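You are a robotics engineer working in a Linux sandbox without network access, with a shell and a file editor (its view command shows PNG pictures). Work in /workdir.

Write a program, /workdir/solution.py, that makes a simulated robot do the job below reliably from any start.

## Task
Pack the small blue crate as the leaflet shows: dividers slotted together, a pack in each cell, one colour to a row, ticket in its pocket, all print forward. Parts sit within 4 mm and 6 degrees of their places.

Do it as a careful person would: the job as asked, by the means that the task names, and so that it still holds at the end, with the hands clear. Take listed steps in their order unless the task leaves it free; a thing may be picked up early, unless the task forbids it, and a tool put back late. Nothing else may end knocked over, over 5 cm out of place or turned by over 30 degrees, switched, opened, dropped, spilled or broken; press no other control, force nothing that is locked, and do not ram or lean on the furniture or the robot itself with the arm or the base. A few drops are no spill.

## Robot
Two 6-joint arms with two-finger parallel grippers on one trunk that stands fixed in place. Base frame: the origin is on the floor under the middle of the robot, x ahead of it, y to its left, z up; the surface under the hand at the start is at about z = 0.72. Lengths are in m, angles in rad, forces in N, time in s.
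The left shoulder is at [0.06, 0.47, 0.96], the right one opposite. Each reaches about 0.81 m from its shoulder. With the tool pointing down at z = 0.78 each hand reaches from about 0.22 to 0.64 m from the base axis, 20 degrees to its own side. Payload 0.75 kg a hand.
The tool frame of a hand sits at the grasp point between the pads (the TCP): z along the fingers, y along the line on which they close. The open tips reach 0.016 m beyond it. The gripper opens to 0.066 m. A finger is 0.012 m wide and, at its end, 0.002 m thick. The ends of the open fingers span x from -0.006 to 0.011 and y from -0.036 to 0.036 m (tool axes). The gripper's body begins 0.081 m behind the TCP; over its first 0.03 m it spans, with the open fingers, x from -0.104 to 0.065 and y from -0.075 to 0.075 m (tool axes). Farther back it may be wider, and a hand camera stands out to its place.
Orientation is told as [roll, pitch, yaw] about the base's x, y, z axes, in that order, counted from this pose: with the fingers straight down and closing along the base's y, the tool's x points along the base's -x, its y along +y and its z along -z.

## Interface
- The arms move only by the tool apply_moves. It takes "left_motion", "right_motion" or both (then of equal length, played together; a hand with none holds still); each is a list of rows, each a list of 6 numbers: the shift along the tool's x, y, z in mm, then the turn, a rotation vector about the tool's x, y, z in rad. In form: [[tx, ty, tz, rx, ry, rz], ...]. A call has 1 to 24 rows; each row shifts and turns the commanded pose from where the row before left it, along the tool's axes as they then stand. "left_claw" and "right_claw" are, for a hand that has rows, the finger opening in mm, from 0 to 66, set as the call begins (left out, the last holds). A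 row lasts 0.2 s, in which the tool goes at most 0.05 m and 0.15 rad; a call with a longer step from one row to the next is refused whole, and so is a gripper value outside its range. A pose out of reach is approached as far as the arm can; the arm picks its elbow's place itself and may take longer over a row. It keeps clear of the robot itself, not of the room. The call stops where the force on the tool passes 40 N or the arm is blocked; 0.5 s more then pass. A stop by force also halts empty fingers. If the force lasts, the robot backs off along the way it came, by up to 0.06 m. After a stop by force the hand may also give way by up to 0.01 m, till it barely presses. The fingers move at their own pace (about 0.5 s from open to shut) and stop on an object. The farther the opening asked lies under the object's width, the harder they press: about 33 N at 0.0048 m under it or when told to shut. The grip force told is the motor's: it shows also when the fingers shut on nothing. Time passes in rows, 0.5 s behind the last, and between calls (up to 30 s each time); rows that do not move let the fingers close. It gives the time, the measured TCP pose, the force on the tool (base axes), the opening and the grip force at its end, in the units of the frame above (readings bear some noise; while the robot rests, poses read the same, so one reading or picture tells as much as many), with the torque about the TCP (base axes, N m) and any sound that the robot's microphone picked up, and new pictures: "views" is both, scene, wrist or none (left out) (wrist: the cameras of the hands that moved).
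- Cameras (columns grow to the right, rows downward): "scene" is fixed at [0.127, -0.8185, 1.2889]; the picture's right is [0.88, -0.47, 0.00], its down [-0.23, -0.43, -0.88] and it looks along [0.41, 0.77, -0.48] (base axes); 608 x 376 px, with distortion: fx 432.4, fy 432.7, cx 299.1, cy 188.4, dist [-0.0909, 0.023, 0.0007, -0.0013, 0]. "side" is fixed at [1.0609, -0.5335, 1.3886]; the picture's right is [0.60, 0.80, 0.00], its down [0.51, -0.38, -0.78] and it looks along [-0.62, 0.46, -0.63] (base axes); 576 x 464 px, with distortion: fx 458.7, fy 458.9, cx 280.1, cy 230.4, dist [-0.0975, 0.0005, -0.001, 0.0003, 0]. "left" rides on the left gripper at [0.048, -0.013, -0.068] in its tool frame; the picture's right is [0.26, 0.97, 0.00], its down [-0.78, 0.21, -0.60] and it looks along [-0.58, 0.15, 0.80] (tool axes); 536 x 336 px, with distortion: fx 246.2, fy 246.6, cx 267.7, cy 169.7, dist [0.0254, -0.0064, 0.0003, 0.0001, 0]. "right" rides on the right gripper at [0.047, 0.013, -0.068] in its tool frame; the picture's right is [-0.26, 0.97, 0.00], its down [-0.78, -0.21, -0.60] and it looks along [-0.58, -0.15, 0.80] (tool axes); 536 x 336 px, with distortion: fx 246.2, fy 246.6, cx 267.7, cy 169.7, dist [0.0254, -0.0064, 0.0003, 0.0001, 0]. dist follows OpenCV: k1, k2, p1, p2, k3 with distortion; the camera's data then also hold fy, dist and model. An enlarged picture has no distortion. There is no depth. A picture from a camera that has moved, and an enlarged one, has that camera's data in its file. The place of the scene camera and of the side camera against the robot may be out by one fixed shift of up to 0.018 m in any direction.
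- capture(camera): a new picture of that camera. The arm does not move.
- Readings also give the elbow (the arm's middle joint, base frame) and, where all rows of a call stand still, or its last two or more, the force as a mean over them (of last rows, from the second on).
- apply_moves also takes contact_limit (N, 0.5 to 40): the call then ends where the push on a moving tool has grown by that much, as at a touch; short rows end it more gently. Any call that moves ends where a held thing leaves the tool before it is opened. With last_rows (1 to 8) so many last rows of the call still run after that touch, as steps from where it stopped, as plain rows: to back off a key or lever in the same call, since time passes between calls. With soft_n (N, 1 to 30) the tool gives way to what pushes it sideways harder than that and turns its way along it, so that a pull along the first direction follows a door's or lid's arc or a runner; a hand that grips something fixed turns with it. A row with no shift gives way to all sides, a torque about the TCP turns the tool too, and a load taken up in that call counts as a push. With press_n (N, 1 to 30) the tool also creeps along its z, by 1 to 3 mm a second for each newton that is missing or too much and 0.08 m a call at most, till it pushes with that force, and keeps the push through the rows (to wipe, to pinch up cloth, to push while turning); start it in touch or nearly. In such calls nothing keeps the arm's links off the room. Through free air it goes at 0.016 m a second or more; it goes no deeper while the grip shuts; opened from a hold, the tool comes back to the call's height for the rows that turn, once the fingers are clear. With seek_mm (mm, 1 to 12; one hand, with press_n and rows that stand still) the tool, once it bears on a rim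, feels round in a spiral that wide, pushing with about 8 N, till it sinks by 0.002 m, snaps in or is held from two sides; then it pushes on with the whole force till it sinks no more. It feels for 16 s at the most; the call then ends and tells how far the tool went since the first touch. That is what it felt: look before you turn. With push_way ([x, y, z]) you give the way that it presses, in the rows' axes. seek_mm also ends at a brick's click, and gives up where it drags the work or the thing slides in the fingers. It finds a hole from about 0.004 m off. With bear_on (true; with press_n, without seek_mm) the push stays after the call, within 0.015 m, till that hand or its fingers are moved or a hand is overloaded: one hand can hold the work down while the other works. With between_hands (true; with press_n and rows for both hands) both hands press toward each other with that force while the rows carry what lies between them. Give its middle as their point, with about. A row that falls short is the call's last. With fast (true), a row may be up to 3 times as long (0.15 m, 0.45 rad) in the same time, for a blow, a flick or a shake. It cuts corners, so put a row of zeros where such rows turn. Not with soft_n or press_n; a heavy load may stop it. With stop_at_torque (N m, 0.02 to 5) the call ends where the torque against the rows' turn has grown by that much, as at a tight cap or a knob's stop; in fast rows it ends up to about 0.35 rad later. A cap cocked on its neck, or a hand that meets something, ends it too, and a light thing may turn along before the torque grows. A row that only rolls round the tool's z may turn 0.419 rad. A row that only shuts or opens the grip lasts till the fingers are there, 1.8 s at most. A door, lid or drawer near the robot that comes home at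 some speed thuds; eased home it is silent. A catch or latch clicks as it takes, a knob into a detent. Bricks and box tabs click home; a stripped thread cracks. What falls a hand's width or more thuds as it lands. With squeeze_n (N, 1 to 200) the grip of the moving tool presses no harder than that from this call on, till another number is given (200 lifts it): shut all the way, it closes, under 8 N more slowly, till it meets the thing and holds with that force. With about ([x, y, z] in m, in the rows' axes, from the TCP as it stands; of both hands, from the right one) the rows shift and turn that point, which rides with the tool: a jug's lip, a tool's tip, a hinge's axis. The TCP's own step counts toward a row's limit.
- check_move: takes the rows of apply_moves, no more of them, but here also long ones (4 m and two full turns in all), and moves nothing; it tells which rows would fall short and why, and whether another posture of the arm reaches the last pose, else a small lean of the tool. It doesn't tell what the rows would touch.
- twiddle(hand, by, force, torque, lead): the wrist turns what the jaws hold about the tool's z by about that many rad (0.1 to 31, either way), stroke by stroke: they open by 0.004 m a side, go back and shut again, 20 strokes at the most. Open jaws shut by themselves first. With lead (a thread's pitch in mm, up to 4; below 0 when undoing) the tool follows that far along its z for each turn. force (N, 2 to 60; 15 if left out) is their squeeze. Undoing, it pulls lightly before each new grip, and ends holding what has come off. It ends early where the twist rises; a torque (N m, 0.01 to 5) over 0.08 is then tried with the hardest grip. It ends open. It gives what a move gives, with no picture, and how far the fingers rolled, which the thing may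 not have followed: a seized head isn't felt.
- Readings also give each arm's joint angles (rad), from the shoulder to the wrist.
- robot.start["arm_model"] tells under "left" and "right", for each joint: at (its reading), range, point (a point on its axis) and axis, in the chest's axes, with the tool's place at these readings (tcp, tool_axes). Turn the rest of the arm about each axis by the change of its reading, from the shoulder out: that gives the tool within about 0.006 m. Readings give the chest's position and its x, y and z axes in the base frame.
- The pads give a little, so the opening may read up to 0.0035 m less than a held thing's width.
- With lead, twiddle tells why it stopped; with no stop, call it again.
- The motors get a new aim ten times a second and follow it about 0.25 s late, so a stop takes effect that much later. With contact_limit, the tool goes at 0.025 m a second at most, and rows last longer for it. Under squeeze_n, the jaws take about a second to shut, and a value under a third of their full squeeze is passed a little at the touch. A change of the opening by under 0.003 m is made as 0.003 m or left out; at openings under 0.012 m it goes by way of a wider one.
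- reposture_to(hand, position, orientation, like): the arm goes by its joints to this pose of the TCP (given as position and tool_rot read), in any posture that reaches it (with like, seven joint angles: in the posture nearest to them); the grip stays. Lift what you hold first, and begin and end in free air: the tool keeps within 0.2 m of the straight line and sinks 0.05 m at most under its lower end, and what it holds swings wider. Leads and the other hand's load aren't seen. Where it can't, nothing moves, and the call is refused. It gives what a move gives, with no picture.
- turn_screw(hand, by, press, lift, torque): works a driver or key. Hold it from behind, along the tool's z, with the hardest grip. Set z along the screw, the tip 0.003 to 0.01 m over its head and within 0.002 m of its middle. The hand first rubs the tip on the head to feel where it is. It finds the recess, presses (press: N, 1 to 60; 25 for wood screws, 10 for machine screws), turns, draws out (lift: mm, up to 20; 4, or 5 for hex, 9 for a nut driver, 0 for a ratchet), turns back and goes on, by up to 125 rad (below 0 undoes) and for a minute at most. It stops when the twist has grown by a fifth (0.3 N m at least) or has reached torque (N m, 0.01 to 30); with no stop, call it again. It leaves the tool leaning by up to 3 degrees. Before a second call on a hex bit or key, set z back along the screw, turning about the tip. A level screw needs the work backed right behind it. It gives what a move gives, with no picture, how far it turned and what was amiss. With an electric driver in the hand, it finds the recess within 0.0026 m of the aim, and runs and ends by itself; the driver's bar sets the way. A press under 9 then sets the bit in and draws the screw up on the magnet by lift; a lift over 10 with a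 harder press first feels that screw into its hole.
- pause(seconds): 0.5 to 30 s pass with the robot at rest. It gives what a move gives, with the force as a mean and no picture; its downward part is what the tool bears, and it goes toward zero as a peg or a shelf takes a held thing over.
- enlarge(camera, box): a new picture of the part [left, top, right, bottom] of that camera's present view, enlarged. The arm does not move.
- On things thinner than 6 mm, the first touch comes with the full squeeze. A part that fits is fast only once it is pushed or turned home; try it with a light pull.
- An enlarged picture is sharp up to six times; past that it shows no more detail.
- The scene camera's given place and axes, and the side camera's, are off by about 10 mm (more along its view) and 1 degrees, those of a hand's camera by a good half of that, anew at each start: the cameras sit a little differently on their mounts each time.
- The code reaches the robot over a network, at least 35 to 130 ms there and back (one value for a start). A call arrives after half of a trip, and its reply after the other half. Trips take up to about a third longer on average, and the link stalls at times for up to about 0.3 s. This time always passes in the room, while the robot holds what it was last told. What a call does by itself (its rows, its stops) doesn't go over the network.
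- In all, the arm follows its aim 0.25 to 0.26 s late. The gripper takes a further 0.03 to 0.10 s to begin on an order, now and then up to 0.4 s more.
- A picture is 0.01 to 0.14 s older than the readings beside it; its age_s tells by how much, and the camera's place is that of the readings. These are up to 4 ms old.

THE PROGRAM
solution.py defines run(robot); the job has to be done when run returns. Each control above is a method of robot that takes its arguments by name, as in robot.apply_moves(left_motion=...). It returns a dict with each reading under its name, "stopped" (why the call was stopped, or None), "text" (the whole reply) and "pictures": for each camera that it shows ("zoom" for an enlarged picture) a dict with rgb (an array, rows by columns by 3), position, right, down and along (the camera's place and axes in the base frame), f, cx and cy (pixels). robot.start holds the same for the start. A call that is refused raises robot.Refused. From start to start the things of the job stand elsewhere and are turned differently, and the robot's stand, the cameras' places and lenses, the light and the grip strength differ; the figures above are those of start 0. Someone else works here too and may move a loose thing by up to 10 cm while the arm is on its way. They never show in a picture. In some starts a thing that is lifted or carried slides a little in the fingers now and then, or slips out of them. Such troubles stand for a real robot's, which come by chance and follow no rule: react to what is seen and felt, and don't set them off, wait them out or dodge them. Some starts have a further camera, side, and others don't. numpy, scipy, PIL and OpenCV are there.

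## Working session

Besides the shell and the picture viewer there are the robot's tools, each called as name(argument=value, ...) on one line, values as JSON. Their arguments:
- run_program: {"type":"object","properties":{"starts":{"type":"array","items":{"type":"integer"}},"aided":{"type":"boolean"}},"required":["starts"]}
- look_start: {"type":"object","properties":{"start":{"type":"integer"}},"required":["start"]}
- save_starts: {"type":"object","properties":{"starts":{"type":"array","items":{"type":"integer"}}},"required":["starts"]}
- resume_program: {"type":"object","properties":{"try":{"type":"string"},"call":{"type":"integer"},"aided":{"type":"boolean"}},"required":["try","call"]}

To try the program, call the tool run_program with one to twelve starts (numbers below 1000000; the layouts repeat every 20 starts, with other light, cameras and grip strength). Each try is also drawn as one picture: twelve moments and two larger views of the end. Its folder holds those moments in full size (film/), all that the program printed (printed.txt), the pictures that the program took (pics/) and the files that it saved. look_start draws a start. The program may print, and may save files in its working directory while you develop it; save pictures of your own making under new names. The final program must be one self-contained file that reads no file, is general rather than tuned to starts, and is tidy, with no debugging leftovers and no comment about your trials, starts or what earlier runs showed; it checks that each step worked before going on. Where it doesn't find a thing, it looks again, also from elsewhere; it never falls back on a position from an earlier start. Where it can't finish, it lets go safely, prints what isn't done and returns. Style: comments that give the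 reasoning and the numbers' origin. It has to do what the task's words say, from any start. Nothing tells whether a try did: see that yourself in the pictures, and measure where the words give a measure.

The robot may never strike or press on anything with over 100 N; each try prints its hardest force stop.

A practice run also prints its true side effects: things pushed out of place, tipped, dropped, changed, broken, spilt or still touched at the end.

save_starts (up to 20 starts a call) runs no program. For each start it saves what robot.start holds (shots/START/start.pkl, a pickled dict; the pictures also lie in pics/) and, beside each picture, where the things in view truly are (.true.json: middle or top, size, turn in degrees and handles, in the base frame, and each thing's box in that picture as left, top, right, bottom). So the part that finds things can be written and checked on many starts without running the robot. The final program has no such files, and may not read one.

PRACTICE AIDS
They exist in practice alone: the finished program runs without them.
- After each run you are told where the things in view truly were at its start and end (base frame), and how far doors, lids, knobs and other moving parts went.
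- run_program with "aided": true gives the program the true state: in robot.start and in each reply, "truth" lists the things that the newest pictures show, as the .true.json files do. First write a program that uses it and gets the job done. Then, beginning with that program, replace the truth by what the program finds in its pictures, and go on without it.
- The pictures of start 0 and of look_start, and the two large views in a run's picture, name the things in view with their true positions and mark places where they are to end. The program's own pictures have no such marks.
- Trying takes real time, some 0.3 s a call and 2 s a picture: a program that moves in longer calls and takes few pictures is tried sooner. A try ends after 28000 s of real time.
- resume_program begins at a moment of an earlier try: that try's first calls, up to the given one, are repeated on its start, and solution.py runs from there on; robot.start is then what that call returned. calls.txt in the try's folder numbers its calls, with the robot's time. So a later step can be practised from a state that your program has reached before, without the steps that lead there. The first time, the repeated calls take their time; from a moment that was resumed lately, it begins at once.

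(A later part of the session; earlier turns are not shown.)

```bash
cd /workdir && cat src/70_plan.py; cat exp/main.py exp/debug.py; cat tools/legs.py tools/lg.sh; ls; ls runs 2>/dev/null | tail -5
```

```text
# ---------------------------------------------------------------------------
# Planning: the shoulders are far apart, so what a hand reaches decides the way
# ---------------------------------------------------------------------------

# A grip is the tool's pose in the frame of what it holds; a place is a pose in the crate's frame.
Leg = collections.namedtuple("Leg", "arm grip place")
Route = collections.namedtuple("Route", "cost part home legs")

HOVER = TABLE + 0.098       # a part's foot at this height clears the crate's rim by 10 mm,
CARRY = TABLE + 0.165       # and at this one the packs by 23 mm
PINCH = 0.01                # the pads bear about this far beyond the TCP

# Costs weigh risks; a grip that leans by 28 degrees counts 1. These are for standing a pack down for a new grip,
# for sliding the crate, and for a part that can't get home without a further slide.
RELAY, SLIDE, STUCK = 5, 15, 30

HAND_POINTS = HAND.edges[HAND.edges[:, 2] > -0.126, :3]


def pinch_at(place, tilt, shift=0):
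    """The tool pinching an upright sheet at a place, leaning and shifted along the sheet toward its own x."""
    return place @ DOWN @ frame([shift, 0, 0], [0, -tilt * DEG, 0]) @ frame([0, 0, -PINCH])


# The crate is slid by its rim, pinched between the grooves and beside the pocket.
RIM_GRIPS = np.array([pinch_at(upright(x, y, 0.072, yaw + flip), tilt)
                      for flip in (0, np.pi) for tilt in range(-36, 37, 18) for side in BOTH
                      for x, y, yaw in ((side * 0.142, 0, np.pi / 2), (0, 0.0805, 0),
                                        (-0.075, side * 0.0805, 0), (0.075, side * 0.0805, 0))])


@functools.cache
def grips_of(kind):
    """The ways to hold a part by its top, and their costs.

    Upright, central and deep is surest. Leaning and shifting gain reach, and a shallow bite leaves room to lean.
    """
    ways = [(flip, tilt, shift, bite) for flip in (0, np.pi) for tilt in range(-48, 49, 12)
            for shift in {0, 0.022 * np.sign(tilt)} for bite in {kind.bite, kind.bite if kind.is_pack else 0.01}]
    return (np.array([pinch_at(upright(0, 0, kind.height - bite, flip), tilt, shift) for flip, tilt, shift, bite in ways]),
            np.array([(tilt / 28) ** 2 + 0.6 * bool(shift) + (bite < kind.bite) for _, tilt, shift, bite in ways]))


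def tool_costs(arm, tools, reserve, solids=()):
    """The cost of tool poses: it rises near a joint's end, and is infinite within the reserve or in a collision."""
    room = arm.room(tools)
    usable = room > reserve
    if solids:
        usable[usable] = ~touches(apply_each(tools[usable], HAND_POINTS), solids, 2 * MM).any(1)
    return np.where(usable, (np.maximum(0.4 - room, 0) / 0.18) ** 2, np.inf)


def grip_costs(arm, kind, poses, reserve, solids=()):
    """For each of these poses of a part, the cost of lifting it off or setting it down there with each grip."""
    grips, costs = grips_of(kind)
    hovering = poses.copy()
    hovering[..., 2, 3] = HOVER
    return costs + np.maximum(tool_costs(arm, poses[..., None, :, :] @ grips, reserve, solids),
                              tool_costs(arm, hovering[..., None, :, :] @ grips, reserve))


def aloft(arm, pose, grip):
    """The tool's pose that carries a part high over this place, leaning toward the shoulder as far as reach needs."""
    foot = frame([*pose[:2, 3], CARRY])
    axis = unit(np.cross([0, 0, 1], arm.shoulder - foot[:3, 3]))
    tools = np.array([foot @ frame(turn=axis * lean * DEG) @ frame(turn=pose[:3, :3]) @ grip for lean in range(15)])
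    return tools[np.minimum(arm.room(tools), 0.12).argmax()]


class Planner:
    """Chooses the next part, the hands and grips that take it home, and a place for the crate that allows it."""

    def __init__(self, bench, arms):
        self.bench, self.arms = bench, list(arms.values())
        self.spots = self.shared_spots()

    def shared_spots(self):
        """Poses of a pack on the table that both hands reach, and each hand's grip costs there."""
        poses = np.array([upright(x, y, TABLE, yaw * DEG) for x in MAP_X[::2] for y in MAP_Y[::2]
                          if max(np.linalg.norm(arm.shoulder[:2] - [x, y]) for arm in self.arms) < 0.75
                          for yaw in range(0, 360, 20)])
        costs = {arm: grip_costs(arm, RED, poses, 0.14) for arm in self.arms}
        shared = np.all([np.isfinite(cost).any(1) for cost in costs.values()], 0)
        return poses[shared], {arm: cost[shared] for arm, cost in costs.items()}

    def routes(self, part, home, reserve):
        """The ways to take a part home: in one hand or, for a pack, by standing it on the table for a new grip."""
        bench, kind = self.bench, part.kind
        grips, solids = grips_of(kind)[0], bench.solids(part)
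        first = {arm: grip_costs(arm, kind, part.pose, reserve, solids) for arm in self.arms}
        for arm, place in itertools.product(self.arms, kind.ways_round(home)):
            costs = first[arm] + grip_costs(arm, kind, bench.crate @ place, reserve, solids)
            yield Route(costs.min(), part, home, [Leg(arm, grips[costs.argmin()], place)])
        if not kind.is_pack:
            return
        last = {arm: grip_costs(arm, kind, bench.crate @ home, reserve, solids) for arm in self.arms}
        spots, there = self.spots
        footprints = apply_each(spots, np.array([[x, y, 0.02] for x in np.linspace(-0.048, 0.048, 5)
                                                 for y in (-0.03, 0, 0.03)]))
        things = [(CRATE_HULL, bench.crate)] + solids
        free = np.flatnonzero(bench.is_bare(footprints).all(1))
        free = free[~touches(footprints[free], things, 0.003).any(1)]
        crowding = 4 * touches(footprints[free], things, 0.015).mean(1)
        for giver, taker in itertools.product(self.arms, repeat=2) if len(free) else ():
            # Collisions take long to check, so only the spots that are best for reach get that far.
            rough = crowding + (first[giver] + there[giver][free]).min(1) + (there[taker][free] + last[taker]).min(1)
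            some = np.argsort(rough)[:30]
            if np.isfinite(rough.min()):
                poses = spots[free[some]]
                down = first[giver] + grip_costs(giver, kind, poses, 0.14, solids)
                up = grip_costs(taker, kind, poses, 0.14, solids) + last[taker]
                costs = RELAY + crowding[some] + down.min(1) + up.min(1)
                best = costs.argmin()
                legs = [Leg(giver, grips[down[best].argmin()], inverse(bench.crate) @ poses[best]),
                        Leg(taker, grips[up[best].argmin()], home)]
                yield Route(costs[best], part, home, legs)

    def next_route(self, kind, reserve):
        """The cheapest way to fill the kind's vacant place that is hardest to reach, or None.

        A part that stands in the crate but off its place comes first.
        """
        bench = self.bench
        astray = [part for part in bench.loose(kind) if bench.holds(part.pose)][:1]
        home = bench.nearest_home(*astray) if astray else max(bench.vacant(kind), key=lambda home: min(
            np.linalg.norm((bench.crate @ home)[:3, 3] - arm.shoulder) for arm in self.arms))
        routes = [route for part in astray or bench.loose(kind) for route in self.routes(part, home, reserve)]
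        return min((route for route in routes if np.isfinite(route.cost)), key=lambda route: route.cost, default=None)

    def total_cost(self, crate):
        """What all remaining routes would cost with the crate in this pose; infinite if there is no first one."""
        trial, total = copy.copy(self), 0
        trial.bench = bench = copy.copy(self.bench)
        bench.parts = [copy.copy(part) for part in bench.parts]
        bench.set_crate(crate)
        for kind in KINDS:
            while bench.loose(kind) and (route := trial.next_route(kind, 0.1)):
                route.part.pose, route.part.home = crate @ route.home, route.home
                total += route.cost
            if bench.loose(kind):
                total += STUCK * len(bench.loose(kind)) if len(bench.packed()) > len(self.bench.packed()) else np.inf
        return total

    def rough_costs(self, crates):
        """The same for many poses at once, by reach alone."""
        bench, total = self.bench, np.zeros(len(crates))
        for kind in filter(bench.loose, KINDS):
            firsts = [np.min([grip_costs(arm, kind, part.pose, 0.1, bench.solids(part)) for part in bench.loose(kind)], 0)
                      for arm in self.arms]
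            for home in bench.vacant(kind):
                clear = ~touches(apply_each(home @ grips_of(kind)[0], HAND_POINTS), [(CRATE_WALLS, np.eye(4))], 0).any(1)
                costs = [np.minimum(first, RELAY if kind.is_pack else STUCK) + grip_costs(arm, kind, crates @ end, 0.1)
                         for arm, first in zip(self.arms, firsts) for end in kind.ways_round(home)]
                total += np.array(costs)[..., clear].min((0, 2), initial=STUCK)
        return total

    def crate_paths(self):
        """The slides that keep the crate on bare table, each as three poses on the way, and their costs."""
        start = self.bench.crate
        steps = np.array(list(itertools.product(np.arange(-14, 7) * 0.012, np.arange(-10, 11) * 0.012,
                                                np.arange(-6, 7) * 8 * DEG)))
        paths = np.array([[upright(*start[:2, 3] + share * step[:2], TABLE, yaw_of(start) + share * step[2])
                           for share in (0.33, 0.67, 1)] for step in steps])
        rim = CRATE_HULL.edges[CRATE_HULL.edges[:, 2] > 0.085, :3]
        outlines = apply_each(paths, rim[::3] * [1.03, 1.08, 0.5])
        loose = self.bench.part_solids(*self.bench.packed())
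        clear = (self.bench.is_bare(outlines) & ~touches(outlines, loose, 0.005)).all((1, 2))
        return paths[clear], SLIDE + np.linalg.norm(steps[clear] * [60, 60, 9], axis=1)

    def rim_grip(self, path):
        """The hand and grip that can slide the crate along this path, or None."""
        bench = self.bench
        # A pull whose line passes near the crate's middle twists the pinch least.
        pull = unit(apply(inverse(bench.crate), path[-1, :3, 3]))
        twisting = 20 * abs(np.cross(RIM_GRIPS[:, :3, 3], pull)[:, 2]) + 6 * (1 + RIM_GRIPS[:, 2, 2])
        tools = np.array([raised(bench.crate, 0.06), *path, raised(path[-1], 0.06)])[:, None] @ RIM_GRIPS
        costs = {arm: twisting + tool_costs(arm, tools, 0.1).max(0)
                 + tool_costs(arm, bench.crate @ RIM_GRIPS, 0.1, bench.part_solids())
                 + tool_costs(arm, path[-1] @ RIM_GRIPS, 0.1, bench.part_solids(*bench.packed())) for arm in self.arms}
        arm = min(costs, key=lambda arm: costs[arm].min())
        leg = Leg(arm, RIM_GRIPS[costs[arm].argmin()], inverse(bench.crate) @ path[-1])
        return leg if np.isfinite(costs[arm].min()) else None

    def crate_slide(self):
        """The slide of the crate that makes the rest of the job cheapest, or None where none pays."""
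        best, least = None, self.total_cost(self.bench.crate)
        paths, costs = self.crate_paths()
        rough = costs + self.rough_costs(paths[:, -1])
        promising = np.argsort(rough)[:np.count_nonzero(rough < least)]
        # The first few are nearly alike, so the closer look skips more and more of them.
        for k in promising[np.unique(np.geomspace(1, len(promising), 16).astype(int)) - 1] if len(promising) else ():
            leg = self.rim_grip(paths[k])
            if leg and rough[k] < least and (cost := costs[k] + self.total_cost(paths[k, -1])) < least:
                best, least = leg, cost
        return best

def state_of(J):
    B=J.bench
    return dict(n=_n[0],t=J.eyes.link.readings['time_s'],crate=B.crate,parts=[(KINDS.index(p.kind),p.pose,None if p.home is None else [h is p.home for h in p.kind.homes].index(True)) for p in B.parts],bare=B.bare,stands=[p for s,p in B.stands],fixed=dict(J.eyes.fixed),arms={h:(a.errors.copy(),a.lead_errors.copy(),a.command.copy(),a.mount.copy()) for h,a in J.arms.items()})
DBG['states']=[]
@_wrap(Job,'step')
def _(old,s):
    DBG['states'].append(state_of(s)); return old(s)
@_wrap(Job,'pack')
def _(old,s):
    a=s.arms['right']; a.set_fingers(0); say('EMPTY',a.opening()); a.set_fingers(66); return old(s)
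_print=print
def print(*a): say('PRINT',*a)
_run=run
def run(robot):
    try: _run(robot)
    except Exception: say(traceback.format_exc()); _print(traceback.format_exc().split('\n')[-2])
    finally:
        dump(); open('log.txt','w').write('\n'.join(LOG)); _print('\n'.join(l[:130] for l in LOG if any(w in l for w in('STOPPED','SOUND','PRINT','TROUBLE'))))

import pickle, time, traceback
DBG=dict(calls=[],fits=[],views={},ev=[]); _n=[0]
def _sh(M): v=untwist(M); return ' '.join('%.1f'%x for x in np.r_[v[:3]*1000,np.degrees(v[3:])])
def _name(s):
    for k,v in globals().items():
        if v is s: return k
        if getattr(v,'shape',None) is s: return k+'.shape'
        if getattr(v,'pinched',None) is s: return k+'.pinched'
        if getattr(v,'solid',None) is s: return k+'.solid'
LOG=[]
def say(*a): LOG.append(' '.join(map(str,('[%d]'%_n[0],*a))))
def _wrap(owner,name):
    def deco(f):
        old=owner[name] if isinstance(owner,dict) else getattr(owner,name)
        new=lambda *a,**k:f(old,*a,**k)
        if isinstance(owner,dict): owner[name]=new
        else: setattr(owner,name,new)
    return deco
@_wrap(Link,'call')
def _(old,s,name,**k):
    r=old(s,name,**k); _n[0]+=1
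    DBG['calls'].append((_n[0],name,k,{a:b for a,b in r.items() if a!='pictures'}))
    if r.get('stopped'): say('STOPPED',r['stopped'])
    for l in r['text'].split('\n'):
        if 'sound' in l or 'heard' in l: say('SOUND',l)
    return r
@_wrap(View,'__init__')
def _(old,s,camera,picture,pose):
    old(s,camera,picture,pose); s.n=_n[0]; s.key=(0,camera)
@_wrap(Eyes,'look')
def _(old,s,camera,*a,**k):
    v=old(s,camera,*a,**k); v.key=(_n[0],'zoom' if DBG['calls'][-1][1]=='enlarge' else camera); DBG['views'][v.key]=(camera,v.pose.copy(),{h:a.tool() for h,a in s.arms.items()}); return v
@_wrap(globals(),'fit')
def _(old,views,shape,pose,spread,reaches,others=(),outline_only=False):
    F=old(views,shape,pose,spread,reaches,others,outline_only)
    DBG['fits'].append(dict(n=_n[0],views=[(v.key,v.camera,v.pose.copy(),[(_name(s) or s.boxes[0,4],p) for s,p in v.hands],v.spread) for v in views],shape=_name(shape),pose=pose,spread=spread,reaches=reaches,others=[(_name(s),p) for s,p in others],outline_only=outline_only,out=F.pose,share=F.share,count=F.count))
    return F
def dump(): pickle.dump(DBG,open('dbg.pkl','wb'))
@_wrap(Link,'__init__')
def _(old,s,robot):
    old(s,robot); DBG['start']={a:b for a,b in robot.start.items() if a!='pictures'}; DBG['cams']=list(robot.start['pictures'])
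from lib import *
import re
for nm in sys.argv[1:]:
  for d in sorted(glob.glob(f'/workdir/runs/*{nm}*')):
    out=[];cur=None
    for l in open(d+'/log.txt'):
        m=re.match(r'\[(\d+)\] (\w).* (left|right) from .* to (.*) grip (.*)',l)
        if m:
            g=np.array(m[5].split(),float); T=rotation(g[3:]*DEG); to=np.array(m[4].split(),float); cur=[f"{m[1]}{m[2]}{m[3][0].upper()}{-np.degrees(np.arcsin(T[2,0])):+.0f}{'s' if abs(g[0])>15 else ''}{'_' if to[2]<3 else ''}".replace('-0','').replace('+0',''),0,'']; out.append(cur)
        elif ' stage ' in l: cur[1]+=1
        elif ' rests ' in l:
            r=np.array(l.split('rests')[1].split(),float); cur[2]='' if '_' in cur[0] or abs(r[:3]).max()<1.5 else '(%.1f,%.1f,%.1f)'%tuple(r[:3])
        elif ' shift ' in l: out.append(['SHIFT','',''])
        elif 'MISSING' in l or 'TROUBLE' in l or 'LOST' in l: out.append([l.strip()[:70],'',''])
    print(d.split('/')[-1],' '.join(f'{a}:{b}{c}' for a,b,c in out))
# lg.sh run from to
awk -v a=$2 -v b=$3 '{n=substr($1,2)+0; if(n>=a&&n<=b) print}' /workdir/runs/*$1/log.txt | sed -E 's/-0\.0/0/g; s/\.0( |$)/\1/g; s/ 0\./ ./g; s/ -0\./ -./g; s/  +/ /g; s/np\.[a-z0-9]*//g' | cut -c1-${4:-150}
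__pycache__
exp
mk.sh
pics
runs
shots
solution.py
src
start0
tools
v
013_start108
014_start120
014_start123
014_start124
014_start131
```

```bash
cd /workdir/tools && python3 legs.py 014 && sh lg.sh 014_start123 80 200 170 | head -50
```

```text
014_start120 SHIFT: 97lR:4 143lR:4 189sR:3 226sR:3 261gL+12:3 301gL+36:5 350gL_:1 372gR-24:3 415yL+12:3 455yL+24s:3 492yL_:1 514yR-24:3 557rL:3 599rL+24:3 637rL_:1 661rR-24:3 709tR:3
014_start123 SHIFT: 101lR-24:9 [208] CRATE LOST [(np.float64(0.03), np.int64(10)), (np.float64(0.09),: [208] CRATE LOST [(np.float64(0.03), np.int64(10)), (np.float64(0.09),: [208] TROUBLE the crate has been moved: [271] CRATE LOST [(np.float64(0.06), np.int64(63)), (np.float64(0.01),: [271] CRATE LOST [(np.float64(0.26), np.int64(249)), (np.float64(0.23): [271] CRATE LOST [(np.float64(0.26), np.int64(249)), (np.float64(0.23): [272] CRATE LOST [(np.float64(0.26), np.int64(249)), (np.float64(0.23): [291] CRATE LOST [(np.float64(0.06), np.int64(63)), (np.float64(0.01),: [291] CRATE LOST [(np.float64(0.3), np.int64(344)), (np.float64(0.22),: [291] CRATE LOST [(np.float64(0.3), np.int64(344)), (np.float64(0.22),: [292] CRATE LOST [(np.float64(0.3), np.int64(344)), (np.float64(0.22),: [311] CRATE LOST [(np.float64(0.05), np.int64(59)), (np.float64(0.01),: [311] CRATE LOST [(np.float64(0.31), np.int64(352)), (np.float64(0.18): [311] CRATE LOST [(np.float64(0.31), np.int64(352)), (np.float64(0.18): [312] CRATE LOST [(np.float64(0.31), np.int64(352)), (np.float64(0.18): [331] CRATE LOST [(np.float64(0.06), np.int64(64)), (np.float64(0.01),: [331] CRATE LOST [(np.float64(0.23), np.int64(227)), (np.float64(0.23): [331] CRATE LOST [(np.float64(0.23), np.int64(227)), (np.float64(0.23): [332] CRATE LOST [(np.float64(0.23), np.int64(227)), (np.float64(0.23):
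014_start124 107lR:10 187lR:6 240sR-12:3 280sR:3 321gL+24s:3 362gL_:1 383gR-12:4 432gL_:1 461gR:3 509yL+24:4 557yR-12:1 587yR-36:11 720yR:1 748yL_:1 775yR:3 820rL+12:3 863rL+36:3 904rL_:1 928rR:9 1029tR:0 1100tR:5 1176tR:1
014_start131 SHIFT: 96lR+12:4 137lR+12:4 171sR:3 200sR+12:4 246gL+24:3 280gL+36s:3 316gL:4 354yL+12:3 388yL+36:4 426yL:3 458rL+12:3 494rL:7 546rL:1 572rL:1 592rL+24:3 623tR:3 674yR:1 698rR:1
[81] shift left 560.8 44.5 720 0 0 -83.4 -> 440.8 -3.5 720 0 0 -83.4 -75 -80.5 82 0 180 0
[101] now 446.1 2.3 720 0 0 -81.7
[101] long divider right from 527.4 -179.5 730.5 .1 -.1 4.9 to 0 25.5 6 0 0 180 grip -4.1 0 57.1 176.1 0 37.4
[108] stands -2 .8 .2 -.1 .1 0 .76 .21/85
[123] aloft grip -4.6 0 -3.9 0 -.2 0 .87 .54/545 .72/296 .78/939 .79/749 .56/545 print .00
[134] stage 0 .8 -1.3 5.5 -.1 -.2 0 | grip -3.9 0 -4.1 0 -.4 0 .78 .44/509 .82/327 .75/951 .80/768 .60/622 print .00
[143] stage 0 .6 .6 0 .4 0 0 | grip -3.8 0 -4.4 0 -.4 0 .76 .40/487 .83/327 .76/961 .80/736 .62/646 print .00
[152] stage 1 .3 .5 1.7 .6 .2 0 | grip -3.7 0 -4.4 0 -.4 0 .76 .48/431 .78/290 .75/942 .78/679 .63/670 print .00
[157] stage 2 2 2.3 2.5 1.3 -4.9 .7 | grip -3.1 0 -4.5 0 -4.4 0 .70 .47/405 .81/295 .81/961 .76/580 .65/667 print .00
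[163] stage 1 .5 -2.7 1.3 -.3 -2.7 -.1 | grip -2.4 0 -4.7 0 -6.9 0 .76 .47/458 .78/282 .78/971 .78/659 .62/659 print .00
[174] stage 0 .1 -2.7 6.2 -.2 -.5 .2 | grip -2.6 0 -4.2 0 -7 0 .72 .38/513 .79/319 .78/988 .73/754 .62/631 print .00
[185] stage 0 0 -.9 .5 .2 -.5 -.1 | grip -2.3 0 -5 0 -7.3 0 .71 .40/494 .79/306 .77/963 .77/743 .62/644 print .00
[192] stage 1 .8 -.4 .5 0 -.9 0 | grip -2.1 0 -4.5 0 -8.1 0 .70 .45/462 .76/258 .77/941 .77/667 .62/672 print .00
[197] stage 2 1.6 1.2 2.4 .6 -4.8 .5 | grip -1.1 0 -4.4 0 -12.8 0 .63 .35/421 .80/267 .80/954 .69/571 .62/655 print .00
```

```bash
cd /workdir/tools && sh lg.sh 014_start120 80 620 150 | head -110
```

```text
[97] now 393.8 -90.9 720 0 0 -77.1
[97] long divider right from 508.4 -312.5 726.5 0 .3 7.5 to 0 25.5 6 0 0 0 grip 0 0 58 0 180 0
[102] stands -.6 -.4 .2 0 -.3 .1 .77 .50/58
[111] aloft grip .8 0 2.1 0 .2 0 .73 .43/580 .66/288 .79/849 .80/1172 .74/895 print .00
[120] stage 0 .7 .1 .7 .3 0 0 | grip 1 0 1.3 0 .1 0 .74 .42/503 .76/328 .82/852 .78/1045 .79/630 print .00
[125] stage 1 .2 .7 1.5 .3 0 -.1 | grip 1 0 1.5 0 .2 0 .75 .54/430 .77/300 .82/861 .80/972 .80/678 print .00
[130] stage 2 .5 -.6 1.1 .2 0 0 | grip 1.1 0 1.7 0 .2 0 .79 .63/401 .78/273 .80/813 .82/960 .82/735 print .00
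[135] stage 3 -.7 -.5 2.6 .1 .3 .1 | grip .8 0 1.6 0 0 0 .59 .39/186 .79/163 .81/660 .82/988 .86/754 print .00
[142] stands .4 -.4 -.2 -.2 -.4 -.2 .58 .28/245
[143] judged long divider .23 [-0.4 -.8 .4 -. -.1 -.1]
[143] long divider right from 513.9 -352.2 726.3 0 .3 7.5 to 0 -25.5 6 0 0 0 grip 0 0 58 0 180 0
[146] stands -1 -.8 .2 -.1 -.2 0 .79 .51/62
[157] aloft grip .8 0 2.3 0 .2 0 .70 .54/501 .80/287 .78/777 .80/992 .77/646 print .00
[163] stage 0 0 .3 .5 .1 -.1 .1 | grip .6 0 2.1 0 .1 0 .72 .48/490 .86/329 .84/746 .80/923 .82/599 print .00
[171] stage 1 .9 -.1 .2 .1 -.2 0 | grip .6 0 2.1 0 .1 0 .73 .58/417 .81/337 .81/748 .79/947 .81/576 print .00
[176] stage 2 -.4 -.1 1.7 .1 .1 0 | grip .5 0 2.1 0 0 0 .76 .61/377 .82/343 .79/719 .80/961 .79/573 print .00
[181] stage 3 .7 -.1 2.8 0 0 .1 | grip .5 0 2.2 0 0 0 .77 .56/196 .86/243 .79/579 .79/867 .84/708 print .00
[188] stands .1 -.4 -.4 -.1 -.1 -.1 .71 .32/250
[189] judged long divider .15 [ .9 -.4 .4 -. -. . ]
[189] short divider right from 524.7 -431.2 730.1 0 .1 7.5 to -46 0 6 0 0 90 grip 0 0 62 0 180 0
[192] stands .1 -.5 .2 0 -.1 0 1.00 1.00/57
[201] aloft grip -2.3 0 -3 0 -.4 0 .70 .49/356 .83/640 .79/740 .78/910 .76/819 print .00
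[208] stage 0 .8 .2 1.3 .3 -.4 -.1 | grip -2.7 0 -2.9 0 -.2 0 .63 .45/293 .84/429 .79/501 .79/877 .81/784 print .00
[213] stage 1 -.4 -.7 1.9 -.1 .1 0 | grip -2.5 0 -2.9 0 -.2 0 .66 .46/235 .84/273 .80/499 .81/867 .83/759 print .00
[218] stage 2 .2 -.1 2.2 -.1 -.1 0 | grip -2.5 0 -2.7 0 -.2 0 .86 .63/118 .81/61 .80/478 .80/888 .83/736 print .00
[225] stands -.1 -.1 0 .1 0 0 .93 .46/203
[226] judged short divider .05 [ .1 -.1 .2 -. -.1 . ]
[226] short divider right from 519.5 -391.5 730.1 0 .1 7.5 to 46 0 6 0 0 90 grip 0 0 62 0 180 0
[229] stands .1 -.6 .1 0 -.1 -.1 .71 .70/41
[237] aloft grip -1.8 0 -3 0 -.3 0 .64 .45/334 .83/559 .80/708 .76/876 .75/780 print .00
[242] stage 0 .8 .4 1.2 0 0 -.1 | grip -1.8 0 -3.3 0 -.4 0 .70 .43/278 .83/416 .79/563 .79/850 .82/728 print .00
[247] stage 1 -.2 -.6 2.4 .1 -.2 -.1 | grip -1.8 0 -3.2 0 -.3 0 .76 .51/223 .81/278 .79/431 .78/788 .85/655 print .00
[253] stage 2 -.5 -.3 2.6 0 0 .5 | grip -1.9 0 -3.3 0 -.4 0 .84 .69/112 .76/65 .82/553 .79/754 .83/696 print .00
[260] stands 0 -.5 -.4 0 0 -.4 .92 .43/167
[261] judged short divider .17 [-0.4 -.6 .2 -. -.1 .1]
[261] green pack left from 436 249 725.3 -.1 .1 -78.2 to -92 51 6 0 0 0 grip -2.1 0 127.8 0 168 0
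[267] stands .5 .8 -.1 .1 -.1 .6 .85 .45/64
[275] aloft grip -.9 0 -.7 0 .1 0 .89 .75/90 .70/157 .78/662 .77/825 .81/1012 print .00
[281] stage 0 .3 .9 -.8 .2 -.1 -.2 | grip -.8 0 -.4 0 -.1 0 .83 .65/101 .65/87 .79/634 .79/825 .83/923 print .00
[286] stage 1 -1.5 .6 -1.2 .2 .3 -.2 | grip -.5 0 -.2 0 -.1 0 .80 .65/102 .69/73 .79/622 .80/824 .83/921 print .00
[293] stage 2 -.7 1 -1.1 .2 .1 .1 | grip -.2 0 .3 0 -.3 0 .82 .66/93 .74/83 .80/657 .80/850 .85/943 print .00
[300] stands 0 -.5 .1 -.2 .1 .1 .91 .68/249
[301] judged green pack .25 [-0.6 .6 .5 -.1 .2 .3]
[301] green pack left from 536.6 163.1 725.7 .1 .1 -76.6 to 0 51 6 0 0 0 grip -5.9 0 126.1 0 144 0
[304] stands .4 -.5 .4 0 -.3 -.4 .84 .42/84
[314] aloft grip .7 0 1.1 0 -.3 0 .79 .21/85 1.00/51 .78/595 .76/786 .81/863 print .00
[320] stage 0 -1.4 1.4 -.9 .2 .5 .2 | grip 1.2 0 .3 0 -.6 0 .72 .20/104 .88/175 .81/571 .79/787 .83/811 print .00
[325] stage 1 -1.1 .6 -1.4 .2 .4 .1 | grip 1.1 0 .4 0 -.7 0 .77 .15/108 .81/202 .81/557 .81/780 .83/808 print .00
[330] stage 2 -2.8 1.4 -.7 .1 1.1 .1 | grip .5 0 .9 0 -2 0 .88 .20/115 .83/157 .80/613 .82/796 .83/811 print .00
[337] stage 2 -2.1 -.4 -.3 .1 .5 0 | grip 0 0 1.1 0 -2.3 0 .87 .44/111 .84/168 .80/620 .80/786 .83/810 print .00
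[342] stage 2 -.4 -.4 -.4 0 0 0 | grip .2 0 1.1 0 -2.2 0 .88 .61/110 .84/171 .79/613 .81/795 .83/810 print .00
[349] stands 2.9 -.4 -.7 -.1 .2 -.4 .89 .64/300
[350] judged green pack .74 [ 2.8 -.8 .5 -. .2 -.4]
[350] green pack left from 335.4 335.5 725.7 .1 .1 -80.1 to -217.6 -54.8 0 0 0 -2.8 grip 0 0 128 0 180 0
[353] stands .4 .7 .6 -.1 -.2 0 .84 .48/59
[362] aloft grip .1 0 .1 0 .6 0 .78 .40/64 .58/56 .78/556 .76/728 .81/774 print .00
[367] stage 0 -.6 .6 1.1 .1 .5 0 | grip .6 0 .1 0 .1 0 .85 .55/78 .00/0 .81/579 .79/744 .83/792 print .00
[371] stands -.1 1.2 -.2 -.1 -.4 .1 .78 .68/54
[372] green pack right from 293.6 108.9 721.9 .1 .1 -79.9 to 92 51 6 0 0 0 grip 4.1 0 127.1 0 -156 0
[379] stands -.7 -1.4 -.1 -.1 -.1 .1 1.00 1.00/53
[388] aloft grip 2.1 0 -7.2 0 -.9 0 .73 .50/132 .67/211 .76/614 .77/745 .59/493 print .00
[396] stage 0 .3 .6 -.5 .1 -.3 0 | grip 2.4 0 -7.6 0 -.7 0 .70 .53/140 .75/252 .80/651 .77/698 .61/458 print .00
[401] stage 1 1.4 1 .9 .1 0 0 | grip 2.9 0 -7.4 0 -.9 0 .68 .49/136 .78/268 .81/659 .79/691 .62/464 print .00
[407] stage 2 0 -.3 .6 -.1 0 .2 | grip 2.7 0 -7.1 0 -1 0 .68 .46/123 .76/254 .82/670 .80/688 .67/491 print .00
[414] stands -.1 -.1 -1.8 .2 .1 .1 .73 .54/230
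[415] judged green pack .22 [ .3 -.8 .3 . .1 .3]
[415] yellow pack left from 384.1 127.3 725.8 0 0 -75.1 to -92 0 6 0 0 0 grip -2.1 0 127.8 0 168 0
[422] stands .3 1 0 0 -.1 -.2 .71 .46/46
[431] aloft grip .6 0 1.3 0 0 0 .70 .33/96 .68/157 .75/480 .75/663 .80/627 print .00
[437] stage 0 -.5 -.7 -1.5 -.1 .6 -.3 | grip .7 0 1.5 0 -.4 0 .83 .31/125 .65/85 .75/455 .75/644 .80/611 print .00
[442] stage 1 .3 -.3 .7 .1 -.1 -.1 | grip .9 0 1.5 0 -.4 0 .81 .32/96 .68/84 .75/438 .77/654 .79/595 print .00
[447] stage 2 -.4 .6 -.3 0 .2 -.1 | grip .9 0 1.6 0 -.6 0 .85 .44/117 .69/82 .77/478 .78/664 .80/610 print .00
[454] stands .2 0 -.8 0 -.1 0 .88 .67/243
[455] judged yellow pack .22 [-0. .8 .4 -. .1 -.1]
[455] yellow pack left from 488.4 371.5 725.2 0 -.1 -73.8 to 0 0 6 0 0 0 grip -26.1 0 127.1 0 156 0
[458] stands .7 -1 .7 -.2 0 -.1 .68 .36/52
[466] aloft grip -1.3 0 1.5 0 -.1 0 .88 .71/136 .83/185 .75/434 .76/646 .80/612 print .00
[473] stage 0 -1.4 1.5 -2.1 .2 .4 .2 | grip -1.8 0 1.1 0 -.6 0 .82 .42/159 .76/160 .76/449 .75/639 .80/603 print .00
[478] stage 1 .2 .5 .6 .2 .4 -.3 | grip -.7 0 .7 0 -.6 0 .92 .82/152 .76/125 .77/458 .78/654 .79/598 print .00
[484] stage 2 -2 -.2 -1 0 .5 -.1 | grip -1 0 .5 0 -1 0 .89 .51/126 .65/69 .72/443 .77/654 .80/595 print .00
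[491] stands .4 -.1 .1 -.1 -.3 -.1 .92 .63/274
[492] judged yellow pack .37 [-1.3 -.2 .6 -.1 .2 -.2]
[492] yellow pack left from 411.8 353.4 725.3 .1 0 -77 to -217.8 -54.9 0 0 0 -2.8 grip 0 0 128 0 180 0
[495] stands .8 0 .9 -.2 -.1 -.3 .82 .40/63
[504] aloft grip -.1 0 -.1 0 -.1 0 .74 .43/105 .67/102 .73/425 .73/611 .78/590 print .00
[509] stage 0 .3 2.1 1.3 .3 .1 .1 | grip 0 0 -.2 0 -.5 0 .72 .39/99 .00/0 .78/448 .75/608 .81/611 print .00
[513] stands .1 .9 -.2 -.4 -.1 -.3 .94 .88/61
[514] yellow pack right from 294.5 108 722.2 0 .1 -80.2 to 92 0 6 0 0 0 grip 4.1 0 127.1 0 -156 0
[521] stands -1 -.9 .4 .2 0 .1 1.00 1.00/56
[530] aloft grip .5 0 -1.3 0 -.4 0 .73 .49/119 .54/132 .74/631 .75/639 .49/405 print .00
[535] stage 0 .2 1 1.8 .3 -.2 -.1 | grip .4 0 -1.5 0 -.3 0 .64 .45/115 .68/148 .77/635 .77/648 .48/395 print .00
[540] stage 1 -.4 -.4 2.4 .1 0 -.1 | grip -.1 0 -1.7 0 -.2 0 .71 .56/124 .77/175 .79/645 .76/639 .50/387 print .00
[549] stage 2 -.9 -.5 .1 .2 .2 0 | grip .3 0 -2.2 0 -.5 0 .80 .57/135 .79/147 .80/653 .76/625 .57/392 print .00
[556] stands .8 -.5 -1.1 -.1 -.2 -.1 .81 .55/226
[557] judged yellow pack .29 [-0.1 -1.1 .4 .1 . -.1]
[557] red pack left from 460.4 144.6 725.9 -.1 0 -79.7 to -92 -51 6 0 0 0 grip 0 0 128 0 180 0
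[564] stands .1 .2 .8 0 0 -.4 .89 .74/71
[574] aloft grip -1 0 .2 0 .1 0 .78 .48/91 .91/83 .75/423 .72/613 .77/560 print .00
[581] stage 0 .6 .7 -2.7 0 0 0 | grip -.6 0 .2 0 0 0 .73 .45/97 .83/78 .75/366 .75/613 .76/535 print .00
[586] stage 1 -1.1 1.5 -1.2 .1 .4 -.1 | grip -.7 0 -.1 0 -.2 0 .76 .40/88 .64/79 .73/379 .75/602 .76/515 print .00
[591] stage 2 -.7 .8 -.4 .2 .5 .2 | grip -.5 0 -.3 0 -.4 0 .82 .65/93 .41/47 .72/365 .73/572 .74/466 print .00
[598] stands -.2 .2 -.6 -.3 -.3 .1 .88 .65/251
[599] judged red pack .34 [-0.6 1.1 .5 -.1 .2 .3]
[599] red pack left from 512.7 266.4 725.7 0 -.1 -75.5 to 0 -51 6 0 0 0 grip -4.1 0 127.1 0 156 0
[602] stands .1 -.6 .7 -.1 0 -.2 .81 .48/66
[611] aloft grip 0 0 .6 0 .1 0 .73 .55/99 .94/16 .73/363 .73/584 .76/478 print .00
[618] stage 0 -1.2 .7 -1.4 0 .2 0 | grip -.9 0 .8 0 0 0 .72 .51/100 .93/28 .76/375 .74/589 .75/464 print .00
```

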